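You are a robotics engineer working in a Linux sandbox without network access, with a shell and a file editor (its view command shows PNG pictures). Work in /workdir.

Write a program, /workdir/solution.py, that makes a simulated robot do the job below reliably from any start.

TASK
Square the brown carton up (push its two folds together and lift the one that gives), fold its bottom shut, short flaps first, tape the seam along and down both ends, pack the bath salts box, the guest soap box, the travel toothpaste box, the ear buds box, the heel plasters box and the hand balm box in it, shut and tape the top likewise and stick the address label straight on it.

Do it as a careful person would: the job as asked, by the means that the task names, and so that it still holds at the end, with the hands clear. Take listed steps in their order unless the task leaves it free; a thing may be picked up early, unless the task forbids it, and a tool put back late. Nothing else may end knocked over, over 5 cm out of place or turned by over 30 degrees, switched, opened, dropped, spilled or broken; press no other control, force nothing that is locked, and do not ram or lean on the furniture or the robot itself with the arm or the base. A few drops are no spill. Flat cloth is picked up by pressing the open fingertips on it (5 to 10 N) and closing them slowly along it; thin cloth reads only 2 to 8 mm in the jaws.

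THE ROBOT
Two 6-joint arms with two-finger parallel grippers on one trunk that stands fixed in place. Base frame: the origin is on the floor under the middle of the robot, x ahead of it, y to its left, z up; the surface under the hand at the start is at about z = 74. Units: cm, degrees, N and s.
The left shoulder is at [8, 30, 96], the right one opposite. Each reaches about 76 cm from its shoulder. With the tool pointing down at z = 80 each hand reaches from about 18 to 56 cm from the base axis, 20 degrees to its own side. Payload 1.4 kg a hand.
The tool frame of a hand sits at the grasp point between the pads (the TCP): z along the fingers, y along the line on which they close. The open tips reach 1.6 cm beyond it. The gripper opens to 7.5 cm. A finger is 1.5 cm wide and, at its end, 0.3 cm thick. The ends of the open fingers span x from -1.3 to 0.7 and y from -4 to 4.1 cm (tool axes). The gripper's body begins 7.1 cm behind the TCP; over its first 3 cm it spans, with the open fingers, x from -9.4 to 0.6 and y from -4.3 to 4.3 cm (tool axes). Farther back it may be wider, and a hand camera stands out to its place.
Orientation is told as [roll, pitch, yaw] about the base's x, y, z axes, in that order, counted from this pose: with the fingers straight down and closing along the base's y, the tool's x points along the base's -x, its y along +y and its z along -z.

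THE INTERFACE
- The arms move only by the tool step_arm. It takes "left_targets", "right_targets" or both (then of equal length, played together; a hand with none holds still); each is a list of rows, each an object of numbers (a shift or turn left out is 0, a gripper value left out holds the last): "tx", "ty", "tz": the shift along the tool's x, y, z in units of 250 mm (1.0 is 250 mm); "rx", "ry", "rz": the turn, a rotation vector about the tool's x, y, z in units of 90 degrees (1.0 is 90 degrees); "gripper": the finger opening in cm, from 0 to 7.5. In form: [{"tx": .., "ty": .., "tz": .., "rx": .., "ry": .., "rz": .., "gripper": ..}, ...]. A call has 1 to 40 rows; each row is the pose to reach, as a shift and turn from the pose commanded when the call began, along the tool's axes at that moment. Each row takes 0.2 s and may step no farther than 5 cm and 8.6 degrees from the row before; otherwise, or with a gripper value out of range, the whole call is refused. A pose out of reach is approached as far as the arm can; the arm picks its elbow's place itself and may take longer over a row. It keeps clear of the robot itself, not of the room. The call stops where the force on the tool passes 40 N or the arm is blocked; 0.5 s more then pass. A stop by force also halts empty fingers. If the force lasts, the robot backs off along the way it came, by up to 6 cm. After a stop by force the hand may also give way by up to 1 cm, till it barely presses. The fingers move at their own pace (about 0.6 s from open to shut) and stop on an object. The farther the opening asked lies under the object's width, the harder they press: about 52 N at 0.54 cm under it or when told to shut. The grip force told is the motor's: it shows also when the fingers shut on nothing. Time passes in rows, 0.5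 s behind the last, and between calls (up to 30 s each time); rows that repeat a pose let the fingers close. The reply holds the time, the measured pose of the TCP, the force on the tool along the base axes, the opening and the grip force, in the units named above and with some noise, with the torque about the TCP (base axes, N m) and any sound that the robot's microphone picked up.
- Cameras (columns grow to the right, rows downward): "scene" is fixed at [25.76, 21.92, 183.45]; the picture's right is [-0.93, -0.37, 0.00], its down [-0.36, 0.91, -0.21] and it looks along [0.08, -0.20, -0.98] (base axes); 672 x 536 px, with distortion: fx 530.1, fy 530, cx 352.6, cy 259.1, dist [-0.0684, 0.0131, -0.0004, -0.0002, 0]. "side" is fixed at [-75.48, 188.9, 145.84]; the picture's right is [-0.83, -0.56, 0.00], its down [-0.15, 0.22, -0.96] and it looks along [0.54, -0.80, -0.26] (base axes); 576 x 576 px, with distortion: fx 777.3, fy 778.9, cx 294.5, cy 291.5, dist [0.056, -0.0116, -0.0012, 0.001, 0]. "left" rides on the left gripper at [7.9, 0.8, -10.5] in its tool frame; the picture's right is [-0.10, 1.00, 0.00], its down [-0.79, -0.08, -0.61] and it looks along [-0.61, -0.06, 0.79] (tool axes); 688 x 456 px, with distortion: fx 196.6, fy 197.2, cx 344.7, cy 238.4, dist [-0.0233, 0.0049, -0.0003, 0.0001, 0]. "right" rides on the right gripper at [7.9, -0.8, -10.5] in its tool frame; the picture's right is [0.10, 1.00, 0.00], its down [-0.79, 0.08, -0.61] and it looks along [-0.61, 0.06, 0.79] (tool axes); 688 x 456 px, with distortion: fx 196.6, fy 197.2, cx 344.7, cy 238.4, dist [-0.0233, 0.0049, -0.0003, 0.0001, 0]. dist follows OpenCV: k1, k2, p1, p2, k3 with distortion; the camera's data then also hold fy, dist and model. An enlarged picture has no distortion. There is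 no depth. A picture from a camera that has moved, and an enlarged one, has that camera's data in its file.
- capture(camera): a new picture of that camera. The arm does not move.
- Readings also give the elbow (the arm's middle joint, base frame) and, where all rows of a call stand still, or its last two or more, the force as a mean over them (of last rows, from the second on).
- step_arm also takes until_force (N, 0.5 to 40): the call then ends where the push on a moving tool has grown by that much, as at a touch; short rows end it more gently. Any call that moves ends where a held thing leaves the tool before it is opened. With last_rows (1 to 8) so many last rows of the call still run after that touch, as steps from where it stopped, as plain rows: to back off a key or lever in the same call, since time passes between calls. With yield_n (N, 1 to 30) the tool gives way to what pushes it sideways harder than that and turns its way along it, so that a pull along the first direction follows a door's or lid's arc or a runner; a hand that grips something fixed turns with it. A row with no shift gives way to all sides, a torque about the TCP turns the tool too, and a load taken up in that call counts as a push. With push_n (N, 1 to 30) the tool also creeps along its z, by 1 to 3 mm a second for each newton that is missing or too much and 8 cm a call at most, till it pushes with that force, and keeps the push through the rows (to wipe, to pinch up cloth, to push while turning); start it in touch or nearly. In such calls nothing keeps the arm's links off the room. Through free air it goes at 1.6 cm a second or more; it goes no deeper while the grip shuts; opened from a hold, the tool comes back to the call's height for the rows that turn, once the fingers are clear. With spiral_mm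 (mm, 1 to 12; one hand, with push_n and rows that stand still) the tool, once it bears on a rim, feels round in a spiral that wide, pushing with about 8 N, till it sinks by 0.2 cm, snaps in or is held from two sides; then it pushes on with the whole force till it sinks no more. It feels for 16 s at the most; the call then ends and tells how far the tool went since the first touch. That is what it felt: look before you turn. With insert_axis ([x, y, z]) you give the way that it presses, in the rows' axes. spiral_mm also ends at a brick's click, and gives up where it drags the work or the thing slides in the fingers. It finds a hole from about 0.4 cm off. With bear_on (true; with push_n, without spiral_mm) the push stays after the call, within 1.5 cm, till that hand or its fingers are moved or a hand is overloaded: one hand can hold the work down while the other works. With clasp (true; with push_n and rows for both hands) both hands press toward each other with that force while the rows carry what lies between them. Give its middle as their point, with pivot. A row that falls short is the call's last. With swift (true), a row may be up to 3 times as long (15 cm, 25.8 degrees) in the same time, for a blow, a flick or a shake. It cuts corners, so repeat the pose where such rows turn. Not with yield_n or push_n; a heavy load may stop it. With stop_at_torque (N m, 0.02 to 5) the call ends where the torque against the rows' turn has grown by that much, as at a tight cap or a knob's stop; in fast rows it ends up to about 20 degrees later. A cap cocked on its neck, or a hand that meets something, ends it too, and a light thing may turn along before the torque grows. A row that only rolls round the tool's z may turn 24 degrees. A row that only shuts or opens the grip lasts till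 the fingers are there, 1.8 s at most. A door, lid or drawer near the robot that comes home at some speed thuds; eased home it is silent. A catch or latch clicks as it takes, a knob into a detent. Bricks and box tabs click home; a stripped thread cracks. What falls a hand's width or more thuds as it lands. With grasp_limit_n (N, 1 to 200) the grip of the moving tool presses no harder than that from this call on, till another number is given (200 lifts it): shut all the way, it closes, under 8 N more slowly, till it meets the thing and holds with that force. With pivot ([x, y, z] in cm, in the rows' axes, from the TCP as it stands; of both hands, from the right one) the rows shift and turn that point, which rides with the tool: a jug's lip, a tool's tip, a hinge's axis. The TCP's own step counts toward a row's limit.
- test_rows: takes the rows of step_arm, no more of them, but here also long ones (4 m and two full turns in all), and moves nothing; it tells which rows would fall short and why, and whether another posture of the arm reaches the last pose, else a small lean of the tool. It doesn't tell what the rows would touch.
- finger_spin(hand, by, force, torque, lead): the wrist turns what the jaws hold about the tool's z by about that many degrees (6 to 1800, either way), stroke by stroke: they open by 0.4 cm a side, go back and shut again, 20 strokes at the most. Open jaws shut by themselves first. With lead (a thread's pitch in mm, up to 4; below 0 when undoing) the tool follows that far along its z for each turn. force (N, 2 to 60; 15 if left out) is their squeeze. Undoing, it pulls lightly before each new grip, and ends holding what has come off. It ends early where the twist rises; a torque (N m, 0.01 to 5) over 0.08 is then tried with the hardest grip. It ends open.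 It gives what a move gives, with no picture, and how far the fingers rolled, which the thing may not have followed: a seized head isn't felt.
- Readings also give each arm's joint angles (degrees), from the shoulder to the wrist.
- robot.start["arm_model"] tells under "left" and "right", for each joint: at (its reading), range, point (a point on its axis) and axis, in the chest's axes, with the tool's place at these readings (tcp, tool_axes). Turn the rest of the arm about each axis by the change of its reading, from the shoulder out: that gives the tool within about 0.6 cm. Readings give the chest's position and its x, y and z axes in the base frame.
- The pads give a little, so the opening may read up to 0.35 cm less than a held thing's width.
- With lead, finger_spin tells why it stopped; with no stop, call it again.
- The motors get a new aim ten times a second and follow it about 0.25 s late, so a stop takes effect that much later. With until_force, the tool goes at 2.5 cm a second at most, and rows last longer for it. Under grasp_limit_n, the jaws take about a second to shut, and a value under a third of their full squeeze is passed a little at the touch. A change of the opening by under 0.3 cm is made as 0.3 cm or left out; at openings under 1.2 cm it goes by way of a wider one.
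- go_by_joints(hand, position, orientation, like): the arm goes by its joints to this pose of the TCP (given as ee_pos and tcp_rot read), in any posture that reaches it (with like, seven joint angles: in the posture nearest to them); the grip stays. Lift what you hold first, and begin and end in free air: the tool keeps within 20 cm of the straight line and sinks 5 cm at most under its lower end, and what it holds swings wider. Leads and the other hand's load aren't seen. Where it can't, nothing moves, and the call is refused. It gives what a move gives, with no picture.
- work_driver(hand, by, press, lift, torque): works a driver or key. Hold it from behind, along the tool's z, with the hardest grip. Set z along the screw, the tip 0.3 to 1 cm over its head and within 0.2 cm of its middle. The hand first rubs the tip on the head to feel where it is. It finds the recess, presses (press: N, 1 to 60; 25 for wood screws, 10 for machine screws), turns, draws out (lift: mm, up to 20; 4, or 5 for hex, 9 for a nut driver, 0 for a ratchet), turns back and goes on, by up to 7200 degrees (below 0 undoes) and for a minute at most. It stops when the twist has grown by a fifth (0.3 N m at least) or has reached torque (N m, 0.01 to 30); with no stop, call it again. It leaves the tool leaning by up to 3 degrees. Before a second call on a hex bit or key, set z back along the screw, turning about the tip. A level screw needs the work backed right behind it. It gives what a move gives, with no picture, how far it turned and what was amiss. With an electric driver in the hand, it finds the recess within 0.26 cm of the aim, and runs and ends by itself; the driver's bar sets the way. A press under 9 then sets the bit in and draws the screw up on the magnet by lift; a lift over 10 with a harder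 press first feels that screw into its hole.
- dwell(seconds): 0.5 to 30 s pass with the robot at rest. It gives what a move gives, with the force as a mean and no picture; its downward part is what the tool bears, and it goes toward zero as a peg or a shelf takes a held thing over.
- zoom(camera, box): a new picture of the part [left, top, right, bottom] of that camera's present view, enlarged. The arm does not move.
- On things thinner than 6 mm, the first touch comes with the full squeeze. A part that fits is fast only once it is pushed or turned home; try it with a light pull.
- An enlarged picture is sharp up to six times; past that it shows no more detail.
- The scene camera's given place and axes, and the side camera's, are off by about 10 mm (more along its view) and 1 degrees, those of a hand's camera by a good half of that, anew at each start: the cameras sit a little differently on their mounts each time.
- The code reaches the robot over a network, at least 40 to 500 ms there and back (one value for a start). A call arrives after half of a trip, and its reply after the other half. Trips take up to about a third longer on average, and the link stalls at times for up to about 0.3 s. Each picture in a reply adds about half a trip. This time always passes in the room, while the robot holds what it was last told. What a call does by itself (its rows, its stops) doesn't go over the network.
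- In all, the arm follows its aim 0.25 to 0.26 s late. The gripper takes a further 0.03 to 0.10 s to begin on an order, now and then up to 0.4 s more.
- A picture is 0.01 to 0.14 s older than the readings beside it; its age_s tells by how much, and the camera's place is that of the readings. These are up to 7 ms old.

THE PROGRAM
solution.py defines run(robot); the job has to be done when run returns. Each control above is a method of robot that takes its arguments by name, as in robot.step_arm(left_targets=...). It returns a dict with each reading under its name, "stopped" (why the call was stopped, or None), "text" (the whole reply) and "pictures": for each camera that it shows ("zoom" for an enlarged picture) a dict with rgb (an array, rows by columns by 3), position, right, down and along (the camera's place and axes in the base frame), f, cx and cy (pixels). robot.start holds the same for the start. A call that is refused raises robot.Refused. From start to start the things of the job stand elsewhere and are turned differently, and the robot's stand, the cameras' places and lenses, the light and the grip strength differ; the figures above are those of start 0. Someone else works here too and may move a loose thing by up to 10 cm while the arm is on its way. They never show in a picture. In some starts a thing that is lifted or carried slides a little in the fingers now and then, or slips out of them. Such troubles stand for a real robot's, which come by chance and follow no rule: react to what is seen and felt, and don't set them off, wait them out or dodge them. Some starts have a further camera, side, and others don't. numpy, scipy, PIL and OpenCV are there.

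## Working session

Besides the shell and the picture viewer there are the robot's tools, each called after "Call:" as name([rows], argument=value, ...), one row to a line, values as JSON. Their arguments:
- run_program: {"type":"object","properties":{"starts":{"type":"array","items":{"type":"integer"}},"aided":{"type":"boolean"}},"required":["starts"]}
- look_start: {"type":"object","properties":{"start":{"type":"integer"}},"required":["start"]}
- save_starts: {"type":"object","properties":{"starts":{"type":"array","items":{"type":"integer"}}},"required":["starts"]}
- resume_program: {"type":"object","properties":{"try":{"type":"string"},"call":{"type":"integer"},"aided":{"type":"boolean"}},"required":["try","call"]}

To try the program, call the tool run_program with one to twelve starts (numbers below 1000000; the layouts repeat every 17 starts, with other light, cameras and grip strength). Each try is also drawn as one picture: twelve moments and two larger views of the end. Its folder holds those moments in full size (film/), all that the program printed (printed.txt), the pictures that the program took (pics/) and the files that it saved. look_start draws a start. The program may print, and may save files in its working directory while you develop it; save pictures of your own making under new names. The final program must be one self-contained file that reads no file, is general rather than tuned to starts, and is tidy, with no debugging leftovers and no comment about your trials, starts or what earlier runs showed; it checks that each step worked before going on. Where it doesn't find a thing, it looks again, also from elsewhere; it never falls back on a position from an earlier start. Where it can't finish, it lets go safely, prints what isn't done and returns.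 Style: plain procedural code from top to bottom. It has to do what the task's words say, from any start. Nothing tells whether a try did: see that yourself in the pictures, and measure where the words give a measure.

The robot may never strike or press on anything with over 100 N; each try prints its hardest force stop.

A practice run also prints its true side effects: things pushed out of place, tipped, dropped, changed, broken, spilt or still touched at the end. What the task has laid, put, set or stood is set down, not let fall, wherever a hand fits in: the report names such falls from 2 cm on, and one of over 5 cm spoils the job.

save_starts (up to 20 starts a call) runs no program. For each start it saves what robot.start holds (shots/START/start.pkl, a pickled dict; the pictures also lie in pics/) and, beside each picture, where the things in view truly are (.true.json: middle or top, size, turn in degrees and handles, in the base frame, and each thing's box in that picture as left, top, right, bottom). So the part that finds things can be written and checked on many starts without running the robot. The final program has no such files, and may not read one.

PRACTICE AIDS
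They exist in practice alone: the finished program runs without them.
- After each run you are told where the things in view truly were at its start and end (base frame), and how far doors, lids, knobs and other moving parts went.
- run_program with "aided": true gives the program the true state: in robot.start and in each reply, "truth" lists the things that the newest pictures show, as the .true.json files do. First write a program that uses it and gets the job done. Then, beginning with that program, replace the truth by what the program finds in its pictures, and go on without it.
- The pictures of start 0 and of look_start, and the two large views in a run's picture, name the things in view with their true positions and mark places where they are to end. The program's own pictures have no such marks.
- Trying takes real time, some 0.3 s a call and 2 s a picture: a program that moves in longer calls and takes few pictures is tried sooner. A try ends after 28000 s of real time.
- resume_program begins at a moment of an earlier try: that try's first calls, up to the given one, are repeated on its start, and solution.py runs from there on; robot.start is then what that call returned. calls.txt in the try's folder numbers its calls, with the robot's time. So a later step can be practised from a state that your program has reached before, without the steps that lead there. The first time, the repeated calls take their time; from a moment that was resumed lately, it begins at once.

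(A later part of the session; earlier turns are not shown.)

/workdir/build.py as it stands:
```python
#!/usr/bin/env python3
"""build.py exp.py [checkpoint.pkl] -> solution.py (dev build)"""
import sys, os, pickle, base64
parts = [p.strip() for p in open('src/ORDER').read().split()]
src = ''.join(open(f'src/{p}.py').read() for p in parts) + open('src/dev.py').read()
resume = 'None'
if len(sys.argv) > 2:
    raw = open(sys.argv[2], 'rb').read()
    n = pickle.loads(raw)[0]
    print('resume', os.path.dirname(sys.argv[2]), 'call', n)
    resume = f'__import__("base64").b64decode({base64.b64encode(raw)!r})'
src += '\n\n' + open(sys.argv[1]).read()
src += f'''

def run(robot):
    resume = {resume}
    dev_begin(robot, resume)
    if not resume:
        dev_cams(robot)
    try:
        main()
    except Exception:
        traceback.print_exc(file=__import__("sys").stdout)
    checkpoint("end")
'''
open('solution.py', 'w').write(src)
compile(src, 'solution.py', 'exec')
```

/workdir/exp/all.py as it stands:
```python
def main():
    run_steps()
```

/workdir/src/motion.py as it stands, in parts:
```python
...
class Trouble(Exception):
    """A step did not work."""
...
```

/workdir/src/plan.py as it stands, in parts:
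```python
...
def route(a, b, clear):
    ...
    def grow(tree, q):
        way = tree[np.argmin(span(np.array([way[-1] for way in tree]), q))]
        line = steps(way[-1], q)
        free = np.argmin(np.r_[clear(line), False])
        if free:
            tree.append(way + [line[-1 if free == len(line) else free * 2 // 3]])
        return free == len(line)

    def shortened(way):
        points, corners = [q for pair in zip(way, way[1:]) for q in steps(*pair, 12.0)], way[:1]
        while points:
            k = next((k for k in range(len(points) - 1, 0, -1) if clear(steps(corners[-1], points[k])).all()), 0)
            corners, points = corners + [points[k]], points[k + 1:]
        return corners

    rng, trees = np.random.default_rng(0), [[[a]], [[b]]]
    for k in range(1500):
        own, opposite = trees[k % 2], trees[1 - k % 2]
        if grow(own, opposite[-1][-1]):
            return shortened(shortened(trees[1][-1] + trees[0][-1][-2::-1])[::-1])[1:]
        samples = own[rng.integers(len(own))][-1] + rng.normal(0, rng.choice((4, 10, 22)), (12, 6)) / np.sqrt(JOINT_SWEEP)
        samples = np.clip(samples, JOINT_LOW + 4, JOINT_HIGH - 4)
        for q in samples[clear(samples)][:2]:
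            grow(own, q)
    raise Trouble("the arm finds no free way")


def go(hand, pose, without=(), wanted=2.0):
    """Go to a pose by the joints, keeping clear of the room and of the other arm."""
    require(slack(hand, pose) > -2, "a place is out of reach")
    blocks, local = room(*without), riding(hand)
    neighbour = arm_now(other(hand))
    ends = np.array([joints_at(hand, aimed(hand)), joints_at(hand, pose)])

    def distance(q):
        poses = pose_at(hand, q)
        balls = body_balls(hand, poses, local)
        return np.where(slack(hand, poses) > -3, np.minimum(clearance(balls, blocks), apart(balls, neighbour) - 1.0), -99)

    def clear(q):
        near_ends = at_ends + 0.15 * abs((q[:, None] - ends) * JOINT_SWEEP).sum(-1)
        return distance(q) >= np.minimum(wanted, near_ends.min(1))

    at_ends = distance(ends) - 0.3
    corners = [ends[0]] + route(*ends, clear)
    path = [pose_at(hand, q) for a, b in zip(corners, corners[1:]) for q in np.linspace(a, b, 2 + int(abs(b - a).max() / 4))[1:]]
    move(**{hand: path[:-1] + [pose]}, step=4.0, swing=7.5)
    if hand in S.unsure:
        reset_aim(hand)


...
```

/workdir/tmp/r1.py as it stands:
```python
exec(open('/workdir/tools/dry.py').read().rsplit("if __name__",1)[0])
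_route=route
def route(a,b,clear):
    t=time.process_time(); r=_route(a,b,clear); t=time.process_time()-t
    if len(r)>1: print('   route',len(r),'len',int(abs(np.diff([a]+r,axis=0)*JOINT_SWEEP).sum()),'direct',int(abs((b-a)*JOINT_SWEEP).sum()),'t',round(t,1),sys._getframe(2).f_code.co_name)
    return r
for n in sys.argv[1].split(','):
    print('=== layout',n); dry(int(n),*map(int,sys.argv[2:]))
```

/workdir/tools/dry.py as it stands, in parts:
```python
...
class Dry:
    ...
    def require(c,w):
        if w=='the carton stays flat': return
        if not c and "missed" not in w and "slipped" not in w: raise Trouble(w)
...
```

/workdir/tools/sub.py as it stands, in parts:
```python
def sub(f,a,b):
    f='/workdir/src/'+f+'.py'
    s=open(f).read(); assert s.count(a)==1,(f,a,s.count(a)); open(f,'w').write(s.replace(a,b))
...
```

```bash
cd /workdir && export OMP_NUM_THREADS=1 OPENBLAS_NUM_THREADS=1 && grep -n "wanted" src/*.py | grep -v "^src/plan" ; python3 - <<'EOF'
exec(open('/workdir/tools/sub.py').read())
sub('plan','''    for k in range(1500):''','''    for k in range(500):''')
sub('plan','''            grow(own, q)
    raise Trouble("the arm finds no free way")
''','''            grow(own, q)
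    return []
''')
sub('plan','''def go(hand, pose, without=(), wanted=2.0):''','''def go(hand, pose, without=()):''')
sub('plan','''    corners = [ends[0]] + route(*ends, clear)
''','''    for wanted in (2.0, 1.3, 0.7, 0.1):
        corners = [ends[0]] + route(*ends, clear)
        if corners[1:]:
            break
    require(corners[1:], "the arm finds no free way")
''')
EOF
cat tools/sub.py; python3 tmp/r1.py 16 21 9 2>&1 | grep -E "FAIL|Error|SLACK|DONE|route [3-9]"
```

```text
def sub(f,a,b):
    f='/workdir/src/'+f+'.py'
    s=open(f).read(); assert s.count(a)==1,(f,a,s.count(a)); open(f,'w').write(s.replace(a,b))
def redef(f,name,new):
    import re
    f='/workdir/src/'+f+'.py'; s=open(f).read()
    m=list(re.finditer(r'^def %s\(.*?(?=\n\n\n|\n\Z)'%name,s,flags=re.S|re.M)); assert len(m)==1,(name,len(m))
    open(f,'w').write(s[:m[0].start()]+new.strip('\n')+s[m[0].end():] if new else s[:m[0].start()]+s[m[0].end()+3:])
   route 3 len 250 direct 240 t 0.4 reach_in
DONE turn the carton over cpu 10 sim 160
DONE pack the heel plasters box cpu 4 sim 63
   route 3 len 222 direct 210 t 0.3 take_box
DONE pack the travel toothpaste box cpu 4 sim 72
   route 3 len 205 direct 193 t 0.3 take_box
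DONE pack the guest soap box cpu 4 sim 64
DONE pack the bath salts box cpu 3 sim 76
DONE pack the hand balm box cpu 2 sim 33
DONE pack the ear buds box cpu 1 sim 34
   route 3 len 267 direct 217 t 0.4 break_short_flaps
DONE fold the short top flaps cpu 5 sim 136
DONE fold the long top flaps cpu 5 sim 114
DONE tape the top cpu 2 sim 177
   route 3 len 190 direct 113 t 0.5 press_down
DONE stick the label on cpu 6 sim 108
DONE put the tape gun back cpu 0 sim 33
```

```bash
cd /workdir && python3 build.py exp/all.py
```

```text
(no output)
```

Call:
run_program(starts=[0,1,2,3,8,12], aided=true)

```text
start 0: the program ran to its end; ended at 1329 s after 569 calls; force stops 0; side effects: none; picture: runs/099_start0/film.png
truly, at the start (base frame, cm): brown carton middle [39.8, 4.5, 74.2], turned -59.0 degrees; bath salts box middle [43.3, 26.3, 76.0], turned -60.0 degrees; brown carton inside top [36.0, 2.2, 81.8], turned -59.0 degrees; guest soap box middle [31.6, 27.5, 75.5], turned -6.0 degrees; travel toothpaste box middle [60.0, 16.1, 75.4], turned -26.0 degrees; ear buds box middle [63.2, 4.4, 75.9], turned 141.0 degrees; heel plasters box middle [38.9, 44.4, 75.2], turned 6.0 degrees; hand balm box middle [27.3, -25.2, 76.0], turned 65.0 degrees; address label middle [63.1, 33.4, 81.5], turned -91.0 degrees; brown carton left bottom flap middle [30.7, 3.1, 74.8], turned to 0.0 degrees (shut 90.0, open 0.0); brown carton front bottom flap middle [32.2, -0.1, 74.2], turned to 0.0 degrees (shut 90.0, open 0.0); brown carton left wall middle [38.0, 7.5, 74.8], turned to 2.0 degrees (shut 90.0, open 0.0); brown carton back bottom flap middle [40.0, -12.9, 75.1], turned to 0.0 degrees (shut 90.0, open 0.0); brown carton left top flap middle [45.3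, 11.9, 74.8], turned to 0.0 degrees (shut 90.0, open 0.0); brown carton back wall middle [47.6, -8.3, 75.1], turned to 178.0 degrees (shut 90.0, open 0.0); brown carton front top flap middle [47.4, 9.1, 74.2], turned to 0.0 degrees (shut 90.0, open 0.0)
truly, at the end (base frame, cm): brown carton middle [26.5, 0.0, 86.6], turned -27.0 degrees; bath salts box middle [51.5, 26.0, 76.0], turned -30.0 degrees; brown carton inside top [30.0, 6.9, 91.1], turned -27.0 degrees; guest soap box middle [31.6, 27.5, 75.5], turned -6.0 degrees; travel toothpaste box middle [55.5, 47.9, 75.4], turned 20.0 degrees; ear buds box middle [63.2, 20.2, 75.9], turned 170.0 degrees; heel plasters box middle [38.9, 44.4, 75.2], turned 6.0 degrees; hand balm box middle [27.3, -25.2, 76.0], turned 65.0 degrees; address label middle [63.1, 33.4, 81.5], turned -91.0 degrees; brown carton back wall middle [34.1, 13.4, 86.6], turned to 92.6 degrees (shut 90.0, open 0.0); brown carton back bottom flap middle [32.4, 10.0, 91.7], turned to 90.3 degrees (shut 90.0, open 0.0); red tape gun middle [44.3, -55.2, 76.9], turned 37.0 degrees; brown carton left bottom flap middle [23.7, 9.9, 91.3], turned to 90.3 degrees (shut 90.0, open 0.0); brown carton back top flap middle [34.0, 13.3, 77.8], turned to 1.2 degrees (shut 90.0, open 0.0); brown carton left wall middle [20.4, 11.8, 86.6], turned to 87.4 degrees (shut 90.0, open 0.0); brown carton right bottom flap middle [37.0, 3.5, 91.2], turned to 91.8 degrees (shut 90.0, open 0.0)
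truly, parts that move: brown carton left bottom flap turns from 90 (shut) to 0 (open) degrees: 0 at the start, -0.3 to 144.5 on the way, 90.3 at the end; brown carton front bottom flap turns from 90 (shut) to 0 (open) degrees: 0 at the start, -1.5 to 90.3 on the way, 90.3 at the end; brown carton left wall turns from 90 (shut) to 0 (open) degrees: 2 at the start, 2 to 135 on the way, 87.4 at the end; brown carton back bottom flap turns from 90 (shut) to 0 (open) degrees: 0 at the start, -12.2 to 90.4 on the way, 90.3 at the end; brown carton left top flap turns from 90 (shut) to 0 (open) degrees: 0 at the start, 0 to 4 on the way, 0.8 at the end; brown carton back wall turns from 90 (shut) to 0 (open) degrees: 178 at the start, 45 to 178 on the way, 92.6 at the end; brown carton front top flap turns from 90 (shut) to 0 (open) degrees: 0 at the start, 0 to 1.9 on the way, 0.2 at the end; brown carton back top flap turns from 90 (shut) to 0 (open) degrees: 0 at the start, -0.7 to 4 on the way, 1.2 at the end
371 tape the bottom Trouble: the tape does not cover the seam
439 tape the bottom Trouble: the tape does not cover the seam
501 tape the bottom Trouble: the tape does not cover the seam
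562 tape the bottom Trouble: the tape does not cover the seam
GAVE UP tape the bottom

start 1: the program ran to its end; ended at 380 s after 191 calls; force stops 0; side effects: none; picture: runs/099_start1/film.png
truly, at the start (base frame, cm): brown carton middle [48.7, 7.1, 74.2], turned -86.0 degrees; bath salts box middle [40.3, 48.9, 76.0], turned -84.0 degrees; brown carton inside top [44.2, 6.7, 81.8], turned -86.0 degrees; guest soap box middle [49.9, 40.6, 75.5], turned 144.0 degrees; travel toothpaste box middle [69.3, 14.7, 75.4], turned -65.0 degrees; ear buds box middle [69.6, -2.4, 75.9], turned -159.0 degrees; heel plasters box middle [45.1, 27.2, 75.2], turned 50.0 degrees; hand balm box middle [56.5, -26.3, 76.0], turned 57.0 degrees; address label middle [61.7, 40.8, 81.5], turned -101.0 degrees; brown carton back bottom flap middle [40.9, -8.5, 75.1], turned to 0.0 degrees (shut 90.0, open 0.0); brown carton front bottom flap middle [39.8, 6.4, 74.2], turned to 0.0 degrees (shut 90.0, open 0.0); brown carton left bottom flap middle [40.0, 10.0, 74.8], turned to 0.0 degrees (shut 90.0, open 0.0); brown carton back wall middle [49.7, -7.9, 75.1], turned to 178.0 degrees (shut 90.0, open 0.0); brown carton left wall middle [48.4, 10.6, 74.8], turned to 2.0 degrees (shut 90.0, open 0.0); brown carton back top flap middle [58.6, -7.3, 75.1], turned to 0.0 degrees (shut 90.0, open 0.0); brown carton front top flap middle [57.6, 7.7, 74.2], turned to 0.0 degrees (shut 90.0, open 0.0)
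truly, at the end (base frame, cm): brown carton middle [48.7, 7.1, 74.2], turned -86.0 degrees; bath salts box middle [40.3, 48.9, 76.0], turned -84.0 degrees; brown carton inside top [44.2, 6.7, 81.8], turned -86.0 degrees; guest soap box middle [52.1, 50.2, 75.5], turned 140.0 degrees; travel toothpaste box middle [69.3, 14.7, 75.4], turned -65.0 degrees; ear buds box middle [69.6, -2.4, 75.9], turned -159.0 degrees; heel plasters box middle [40.0, 32.1, 75.2], turned 3.0 degrees; hand balm box middle [63.2, -35.6, 76.0], turned -6.0 degrees; address label middle [61.7, 40.8, 81.5], turned -101.0 degrees; red tape gun middle [43.1, -52.1, 76.9], turned 55.0 degrees; brown carton right bottom flap middle [41.5, -12.0, 74.4], turned to -0.0 degrees (shut 90.0, open 0.0); brown carton left bottom flap middle [40.0, 10.0, 74.8], turned to 0.0 degrees (shut 90.0, open 0.0); label feeder middle [64.2, 40.3, 77.7], turned -101.0 degrees; brown carton back bottom flap middle [40.9, -8.5, 75.1], turned to 0.0 degrees (shut 90.0, open 0.0); brown carton right wall middle [50.0, -11.4, 74.4], turned to 2.0 degrees (shut 90.0, open 0.0); brown carton left wall middle [48.4, 10.6, 74.8], turned to 2.0 degrees (shut 90.0, open 0.0)
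truly, parts that move: brown carton back bottom flap turns from 90 (shut) to 0 (open) degrees: 0 at the start, 0 to 0 on the way, 0 at the end; brown carton front bottom flap turns from 90 (shut) to 0 (open) degrees: 0 at the start, 0 to 0 on the way, 0 at the end; brown carton left bottom flap turns from 90 (shut) to 0 (open) degrees: 0 at the start, 0 to 0 on the way, 0 at the end; brown carton back wall turns from 90 (shut) to 0 (open) degrees: 178 at the start, 178 to 178 on the way, 178 at the end; brown carton left wall turns from 90 (shut) to 0 (open) degrees: 2 at the start, 2 to 2 on the way, 2 at the end; brown carton back top flap turns from 90 (shut) to 0 (open) degrees: 0 at the start, 0 to 0 on the way, 0 at the end; brown carton front top flap turns from 90 (shut) to 0 (open) degrees: 0 at the start, 0 to 0 on the way, 0 at the end; brown carton left top flap turns from 90 (shut) to 0 (open) degrees: 0 at the start, 0 to 0 on the way, 0 at the end
126 make room Trouble: a place is out of reach
149 make room Trouble: a place is out of reach
166 make room Trouble: a place is out of reach
183 make room Trouble: a place is out of reach
GAVE UP make room

start 2: the program ran to its end; ended at 442 s after 201 calls; force stops 0; side effects: none; picture: runs/099_start2/film.png
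truly, at the start (base frame, cm): brown carton middle [49.2, -9.2, 74.2], turned -91.0 degrees; bath salts box middle [39.9, 29.5, 76.0], turned -13.0 degrees; brown carton inside top [44.8, -9.1, 81.8], turned -91.0 degrees; guest soap box middle [36.9, 13.5, 75.5], turned 115.0 degrees; travel toothpaste box middle [67.2, 0.0, 75.4], turned -96.0 degrees; ear buds box middle [66.8, -37.4, 75.9], turned 73.0 degrees; heel plasters box middle [55.6, 15.0, 75.2], turned -94.0 degrees; hand balm box middle [42.9, -38.8, 76.0], turned 71.0 degrees; address label middle [64.7, 18.4, 81.5], turned -80.0 degrees; brown carton back bottom flap middle [40.1, -24.0, 75.1], turned to 0.0 degrees (shut 90.0, open 0.0); brown carton right bottom flap middle [40.5, -27.6, 74.4], turned to -0.0 degrees (shut 90.0, open 0.0); brown carton front bottom flap middle [40.3, -9.1, 74.2], turned to 0.0 degrees (shut 90.0, open 0.0); brown carton left bottom flap middle [40.8, -5.6, 74.8], turned to 0.0 degrees (shut 90.0, open 0.0); brown carton back wall middle [49.0, -24.2, 75.1], turned to 178.0 degrees (shut 90.0, open 0.0); brown carton left wall middle [49.3, -5.7, 74.8], turned to 2.0 degrees (shut 90.0, open 0.0); brown carton back top flap middle [57.9, -24.3, 75.1], turned to 0.0 degrees (shut 90.0, open 0.0)
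truly, at the end (base frame, cm): brown carton middle [49.2, -9.2, 74.2], turned -91.0 degrees; bath salts box middle [39.9, 29.5, 76.0], turned -13.0 degrees; brown carton inside top [44.8, -9.1, 81.8], turned -91.0 degrees; guest soap box middle [51.0, 24.2, 75.5], turned 172.0 degrees; travel toothpaste box middle [67.2, 0.0, 75.4], turned -96.0 degrees; ear buds box middle [66.8, -37.4, 75.9], turned 73.0 degrees; heel plasters box middle [47.1, 39.6, 75.2], turned 21.0 degrees; hand balm box middle [33.0, -38.8, 76.0], turned 66.0 degrees; address label middle [64.7, 18.4, 81.5], turned -80.0 degrees; brown carton right bottom flap middle [40.5, -27.6, 74.4], turned to -0.0 degrees (shut 90.0, open 0.0); brown carton back bottom flap middle [40.1, -24.0, 75.1], turned to 0.0 degrees (shut 90.0, open 0.0); brown carton right wall middle [49.0, -27.7, 74.4], turned to 2.0 degrees (shut 90.0, open 0.0); brown carton back wall middle [49.0, -24.2, 75.1], turned to 178.0 degrees (shut 90.0, open 0.0); red tape gun middle [43.1, -55.1, 76.9], turned 35.0 degrees; brown carton right top flap middle [57.5, -27.8, 74.4], turned to -0.0 degrees (shut 90.0, open 0.0); brown carton back top flap middle [57.9, -24.3, 75.1], turned to 0.0 degrees (shut 90.0, open 0.0)
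truly, parts that move: brown carton back bottom flap turns from 90 (shut) to 0 (open) degrees: 0 at the start, 0 to 0 on the way, 0 at the end; brown carton right bottom flap turns from 90 (shut) to 0 (open) degrees: -0 at the start, -0 to -0 on the way, -0 at the end; brown carton front bottom flap turns from 90 (shut) to 0 (open) degrees: 0 at the start, 0 to 0 on the way, 0 at the end; brown carton left bottom flap turns from 90 (shut) to 0 (open) degrees: 0 at the start, 0 to 0 on the way, 0 at the end; brown carton back wall turns from 90 (shut) to 0 (open) degrees: 178 at the start, 178 to 178 on the way, 178 at the end; brown carton left wall turns from 90 (shut) to 0 (open) degrees: 2 at the start, 2 to 2 on the way, 2 at the end; brown carton back top flap turns from 90 (shut) to 0 (open) degrees: 0 at the start, 0 to 0 on the way, 0 at the end; brown carton left top flap turns from 90 (shut) to 0 (open) degrees: 0 at the start, 0 to 0 on the way, 0 at the end
95 make room Trouble: the hand balm box has moved
152 make room Trouble: the fingers missed the travel toothpaste box
172 make room Trouble: the fingers missed the travel toothpaste box
192 make room Trouble: the fingers missed the travel toothpaste box
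GAVE UP make room

start 3: the program ran to its end; ended at 1718 s after 571 calls; force stops 0; side effects: none; picture: runs/099_start3/film.png
truly, at the start (base frame, cm): brown carton middle [43.6, 1.1, 74.2], turned -86.0 degrees; bath salts box middle [46.0, 23.7, 76.0], turned 5.0 degrees; brown carton inside top [39.2, 0.8, 81.8], turned -86.0 degrees; guest soap box middle [47.3, 33.7, 75.5], turned 4.0 degrees; travel toothpaste box middle [63.1, 9.1, 75.4], turned -94.0 degrees; ear buds box middle [66.1, -11.2, 75.9], turned 135.0 degrees; heel plasters box middle [33.7, 30.7, 75.2], turned 24.0 degrees; hand balm box middle [33.7, -32.5, 76.0], turned 17.0 degrees; address label middle [58.7, 35.6, 81.5], turned -112.0 degrees; brown carton back bottom flap middle [35.7, -14.4, 75.1], turned to 0.0 degrees (shut 90.0, open 0.0); brown carton back wall middle [44.6, -13.8, 75.1], turned to 178.0 degrees (shut 90.0, open 0.0); brown carton front bottom flap middle [34.8, 0.6, 74.2], turned to 0.0 degrees (shut 90.0, open 0.0); brown carton left bottom flap middle [34.9, 4.1, 74.8], turned to 0.0 degrees (shut 90.0, open 0.0); brown carton left wall middle [43.4, 4.6, 74.8], turned to 2.0 degrees (shut 90.0, open 0.0); brown carton back top flap middle [53.5, -13.3, 75.1], turned to 0.0 degrees (shut 90.0, open 0.0); brown carton front top flap middle [52.5, 1.7, 74.2], turned to 0.0 degrees (shut 90.0, open 0.0)
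truly, at the end (base frame, cm): brown carton middle [47.4, -15.5, 86.6], turned -23.0 degrees; bath salts box middle [46.0, 23.7, 76.0], turned 5.0 degrees; brown carton inside top [50.4, -8.5, 91.1], turned -23.0 degrees; guest soap box middle [47.3, 33.7, 75.5], turned 4.0 degrees; travel toothpaste box middle [43.2, 43.4, 75.4], turned 19.0 degrees; ear buds box middle [55.5, -40.0, 75.9], turned 169.0 degrees; heel plasters box middle [33.7, 30.7, 75.2], turned 24.0 degrees; hand balm box middle [33.7, -32.5, 76.0], turned 17.0 degrees; address label middle [58.7, 35.6, 81.5], turned -112.0 degrees; brown carton front bottom flap middle [48.9, -12.0, 91.7], turned to 90.3 degrees (shut 90.0, open 0.0); red tape gun middle [43.6, -55.4, 76.9], turned 34.0 degrees; brown carton front top flap middle [47.4, -15.6, 77.8], turned to -0.3 degrees (shut 90.0, open 0.0); brown carton left bottom flap middle [43.8, -5.9, 91.2], turned to 91.2 degrees (shut 90.0, open 0.0); label feeder middle [61.1, 34.6, 77.7], turned -112.0 degrees; brown carton right bottom flap middle [57.5, -11.3, 91.1], turned to 92.7 degrees (shut 90.0, open 0.0); brown carton left wall middle [40.4, -4.2, 86.6], turned to 87.5 degrees (shut 90.0, open 0.0)
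truly, parts that move: brown carton back bottom flap turns from 90 (shut) to 0 (open) degrees: 0 at the start, -11.6 to 90.4 on the way, 90.4 at the end; brown carton back wall turns from 90 (shut) to 0 (open) degrees: 178 at the start, 45 to 178 on the way, 92.5 at the end; brown carton front bottom flap turns from 90 (shut) to 0 (open) degrees: 0 at the start, -1.5 to 90.4 on the way, 90.3 at the end; brown carton left bottom flap turns from 90 (shut) to 0 (open) degrees: 0 at the start, -0.5 to 150.5 on the way, 91.2 at the end; brown carton left wall turns from 90 (shut) to 0 (open) degrees: 2 at the start, 2 to 135 on the way, 87.5 at the end; brown carton back top flap turns from 90 (shut) to 0 (open) degrees: 0 at the start, -0.1 to 3.4 on the way, 2.1 at the end; brown carton front top flap turns from 90 (shut) to 0 (open) degrees: 0 at the start, -0.5 to 2.6 on the way, -0.3 at the end; brown carton left top flap turns from 90 (shut) to 0 (open) degrees: 0 at the start, 0 to 2.5 on the way, 0.9 at the end
366 tape the bottom Trouble: the tape does not run down both ends
432 tape the bottom Trouble: the tape does not run down both ends
498 tape the bottom Trouble: the tape does not run down both ends
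564 tape the bottom Trouble: the tape does not run down both ends
GAVE UP tape the bottom

start 8: the program ran to its end; ended at 1340 s after 529 calls; force stops 0; side effects: none; picture: runs/099_start8/film.png
truly, at the start (base frame, cm): brown carton middle [49.9, -10.3, 74.2], turned -87.0 degrees; bath salts box middle [37.7, 11.4, 76.0], turned 80.0 degrees; brown carton inside top [45.4, -10.5, 81.8], turned -87.0 degrees; guest soap box middle [50.4, 34.3, 75.5], turned -117.0 degrees; travel toothpaste box middle [64.3, 13.2, 75.4], turned 22.0 degrees; ear buds box middle [68.9, -38.0, 75.9], turned 48.0 degrees; heel plasters box middle [69.1, -12.6, 75.2], turned -173.0 degrees; hand balm box middle [50.2, -40.0, 76.0], turned 30.0 degrees; address label middle [62.8, 25.8, 81.5], turned -65.0 degrees; brown carton back bottom flap middle [41.8, -25.7, 75.1], turned to 0.0 degrees (shut 90.0, open 0.0); brown carton front bottom flap middle [41.0, -10.8, 74.2], turned to 0.0 degrees (shut 90.0, open 0.0); brown carton right bottom flap middle [42.4, -29.2, 74.4], turned to -0.0 degrees (shut 90.0, open 0.0); brown carton left bottom flap middle [41.2, -7.2, 74.8], turned to 0.0 degrees (shut 90.0, open 0.0); brown carton back wall middle [50.7, -25.3, 75.1], turned to 178.0 degrees (shut 90.0, open 0.0); brown carton right wall middle [50.9, -28.8, 74.4], turned to 2.0 degrees (shut 90.0, open 0.0); brown carton left wall middle [49.7, -6.8, 74.8], turned to 2.0 degrees (shut 90.0, open 0.0)
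truly, at the end (base frame, cm): brown carton middle [-13.3, 62.7, 15.5], turned -41.0 degrees; bath salts box middle [47.3, 47.4, 76.0], turned -157.0 degrees; guest soap box middle [50.4, 34.3, 75.5], turned -117.0 degrees; travel toothpaste box middle [43.4, 23.9, 75.4], turned -10.0 degrees; ear buds box middle [68.9, -38.0, 75.9], turned 48.0 degrees; heel plasters box middle [67.1, -51.6, 75.2], turned 159.0 degrees; hand balm box middle [55.0, -59.3, 76.0], turned -32.0 degrees; address label middle [62.8, 25.8, 81.5], turned -65.0 degrees; red tape gun middle [46.5, -55.5, 76.9], turned 47.0 degrees
truly, parts that move: brown carton back bottom flap turns from 90 (shut) to 0 (open) degrees: 0 at the start, -53.1 to 80.6 on the way, 22.3 at the end; brown carton front bottom flap turns from 90 (shut) to 0 (open) degrees: 0 at the start, -0.7 to 90.3 on the way, 52.5 at the end; brown carton right bottom flap turns from 90 (shut) to 0 (open) degrees: -0 at the start, -0.3 to 149.9 on the way, 88.8 at the end; brown carton left bottom flap turns from 90 (shut) to 0 (open) degrees: 0 at the start, 0 to 144.7 on the way, 87.7 at the end; brown carton back wall turns from 90 (shut) to 0 (open) degrees: 178 at the start, 45 to 178 on the way, 88 at the end; brown carton right wall turns from 90 (shut) to 0 (open) degrees: 2 at the start, 2 to 135 on the way, 92 at the end; brown carton left wall turns from 90 (shut) to 0 (open) degrees: 2 at the start, 2 to 135 on the way, 92 at the end; brown carton left top flap turns from 90 (shut) to 0 (open) degrees: 0 at the start, 0 to 17.6 on the way, 17.6 at the end
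401 tape the bottom Trouble: the carton is not to be made out
416 tape the bottom Trouble: the carton is not to be made out
426 tape the bottom Trouble: a move was stopped
442 tape the bottom Trouble: the carton is not to be made out
466 tape the bottom Trouble: the carton is not to be made out
486 tape the bottom Trouble: the carton is not to be made out
509 tape the bottom Trouble: the carton is not to be made out
529 tape the bottom Trouble: the carton is not to be made out
GAVE UP tape the bottom

start 12: the program ran to its end; ended at 1814 s after 673 calls; force stops 0; side effects: none; picture: runs/099_start12/film.png
truly, at the start (base frame, cm): brown carton middle [49.0, 7.5, 74.2], turned -90.0 degrees; bath salts box middle [36.9, 27.2, 76.0], turned 73.0 degrees; brown carton inside top [44.5, 7.5, 81.8], turned -90.0 degrees; guest soap box middle [41.4, 49.0, 75.5], turned 18.0 degrees; travel toothpaste box middle [69.6, 23.5, 75.4], turned -2.0 degrees; ear buds box middle [66.8, -0.1, 75.9], turned -74.0 degrees; heel plasters box middle [47.0, 23.4, 75.2], turned -113.0 degrees; hand balm box middle [69.6, -22.5, 76.0], turned 86.0 degrees; address label middle [61.5, 37.5, 81.5], turned -90.0 degrees; brown carton back bottom flap middle [40.1, -7.5, 75.1], turned to 0.0 degrees (shut 90.0, open 0.0); brown carton right bottom flap middle [40.5, -11.0, 74.4], turned to -0.0 degrees (shut 90.0, open 0.0); brown carton front bottom flap middle [40.1, 7.5, 74.2], turned to 0.0 degrees (shut 90.0, open 0.0); brown carton left bottom flap middle [40.5, 11.0, 74.8], turned to 0.0 degrees (shut 90.0, open 0.0); brown carton back wall middle [49.0, -7.5, 75.1], turned to 178.0 degrees (shut 90.0, open 0.0); brown carton left wall middle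 [49.0, 11.0, 74.8], turned to 2.0 degrees (shut 90.0, open 0.0); brown carton back top flap middle [57.9, -7.5, 75.1], turned to 0.0 degrees (shut 90.0, open 0.0)
truly, at the end (base frame, cm): brown carton middle [47.5, -16.4, 86.6], turned -20.0 degrees; bath salts box middle [36.9, 27.2, 76.0], turned 73.0 degrees; brown carton inside top [50.1, -9.2, 91.1], turned -20.0 degrees; guest soap box middle [41.4, 49.0, 75.5], turned 18.0 degrees; travel toothpaste box middle [69.6, 23.5, 75.4], turned -2.0 degrees; ear buds box middle [46.4, 27.8, 75.9], turned -4.0 degrees; heel plasters box middle [47.3, 39.5, 75.2], turned -167.0 degrees; hand balm box middle [55.5, -40.0, 76.0], turned -12.0 degrees; address label middle [61.5, 37.5, 81.5], turned -90.0 degrees; brown carton front bottom flap middle [48.8, -12.8, 91.7], turned to 90.3 degrees (shut 90.0, open 0.0); red tape gun middle [42.8, -55.0, 76.9], turned 45.0 degrees; brown carton left bottom flap middle [43.5, -6.9, 91.3], turned to 90.0 degrees (shut 90.0, open 0.0); brown carton front top flap middle [47.5, -16.4, 77.8], turned to 0.5 degrees (shut 90.0, open 0.0); brown carton right bottom flap middle [57.4, -11.8, 91.3], turned to 90.0 degrees (shut 90.0, open 0.0); brown carton left wall middle [40.0, -5.4, 86.6], turned to 87.4 degrees (shut 90.0, open 0.0); brown carton back bottom flap middle [52.1, -5.8, 91.7], turned to 90.3 degrees (shut 90.0, open 0.0)
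truly, parts that move: brown carton back bottom flap turns from 90 (shut) to 0 (open) degrees: 0 at the start, -11.7 to 90.3 on the way, 90.3 at the end; brown carton right bottom flap turns from 90 (shut) to 0 (open) degrees: -0 at the start, -0 to 148.4 on the way, 90 at the end; brown carton front bottom flap turns from 90 (shut) to 0 (open) degrees: 0 at the start, -0.3 to 90.3 on the way, 90.3 at the end; brown carton left bottom flap turns from 90 (shut) to 0 (open) degrees: 0 at the start, -0.1 to 147 on the way, 90 at the end; brown carton back wall turns from 90 (shut) to 0 (open) degrees: 178 at the start, 45 to 178 on the way, 92.6 at the end; brown carton left wall turns from 90 (shut) to 0 (open) degrees: 2 at the start, 2 to 135 on the way, 87.4 at the end; brown carton back top flap turns from 90 (shut) to 0 (open) degrees: 0 at the start, -0.4 to 2.8 on the way, 1.4 at the end; brown carton left top flap turns from 90 (shut) to 0 (open) degrees: 0 at the start, 0 to 3 on the way, 0.8 at the end
462 tape the bottom Trouble: the tape does not run down both ends
530 tape the bottom Trouble: the tape does not run down both ends
598 tape the bottom Trouble: the tape does not run down both ends
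666 tape the bottom Trouble: the tape does not run down both ends
GAVE UP tape the bottom
```

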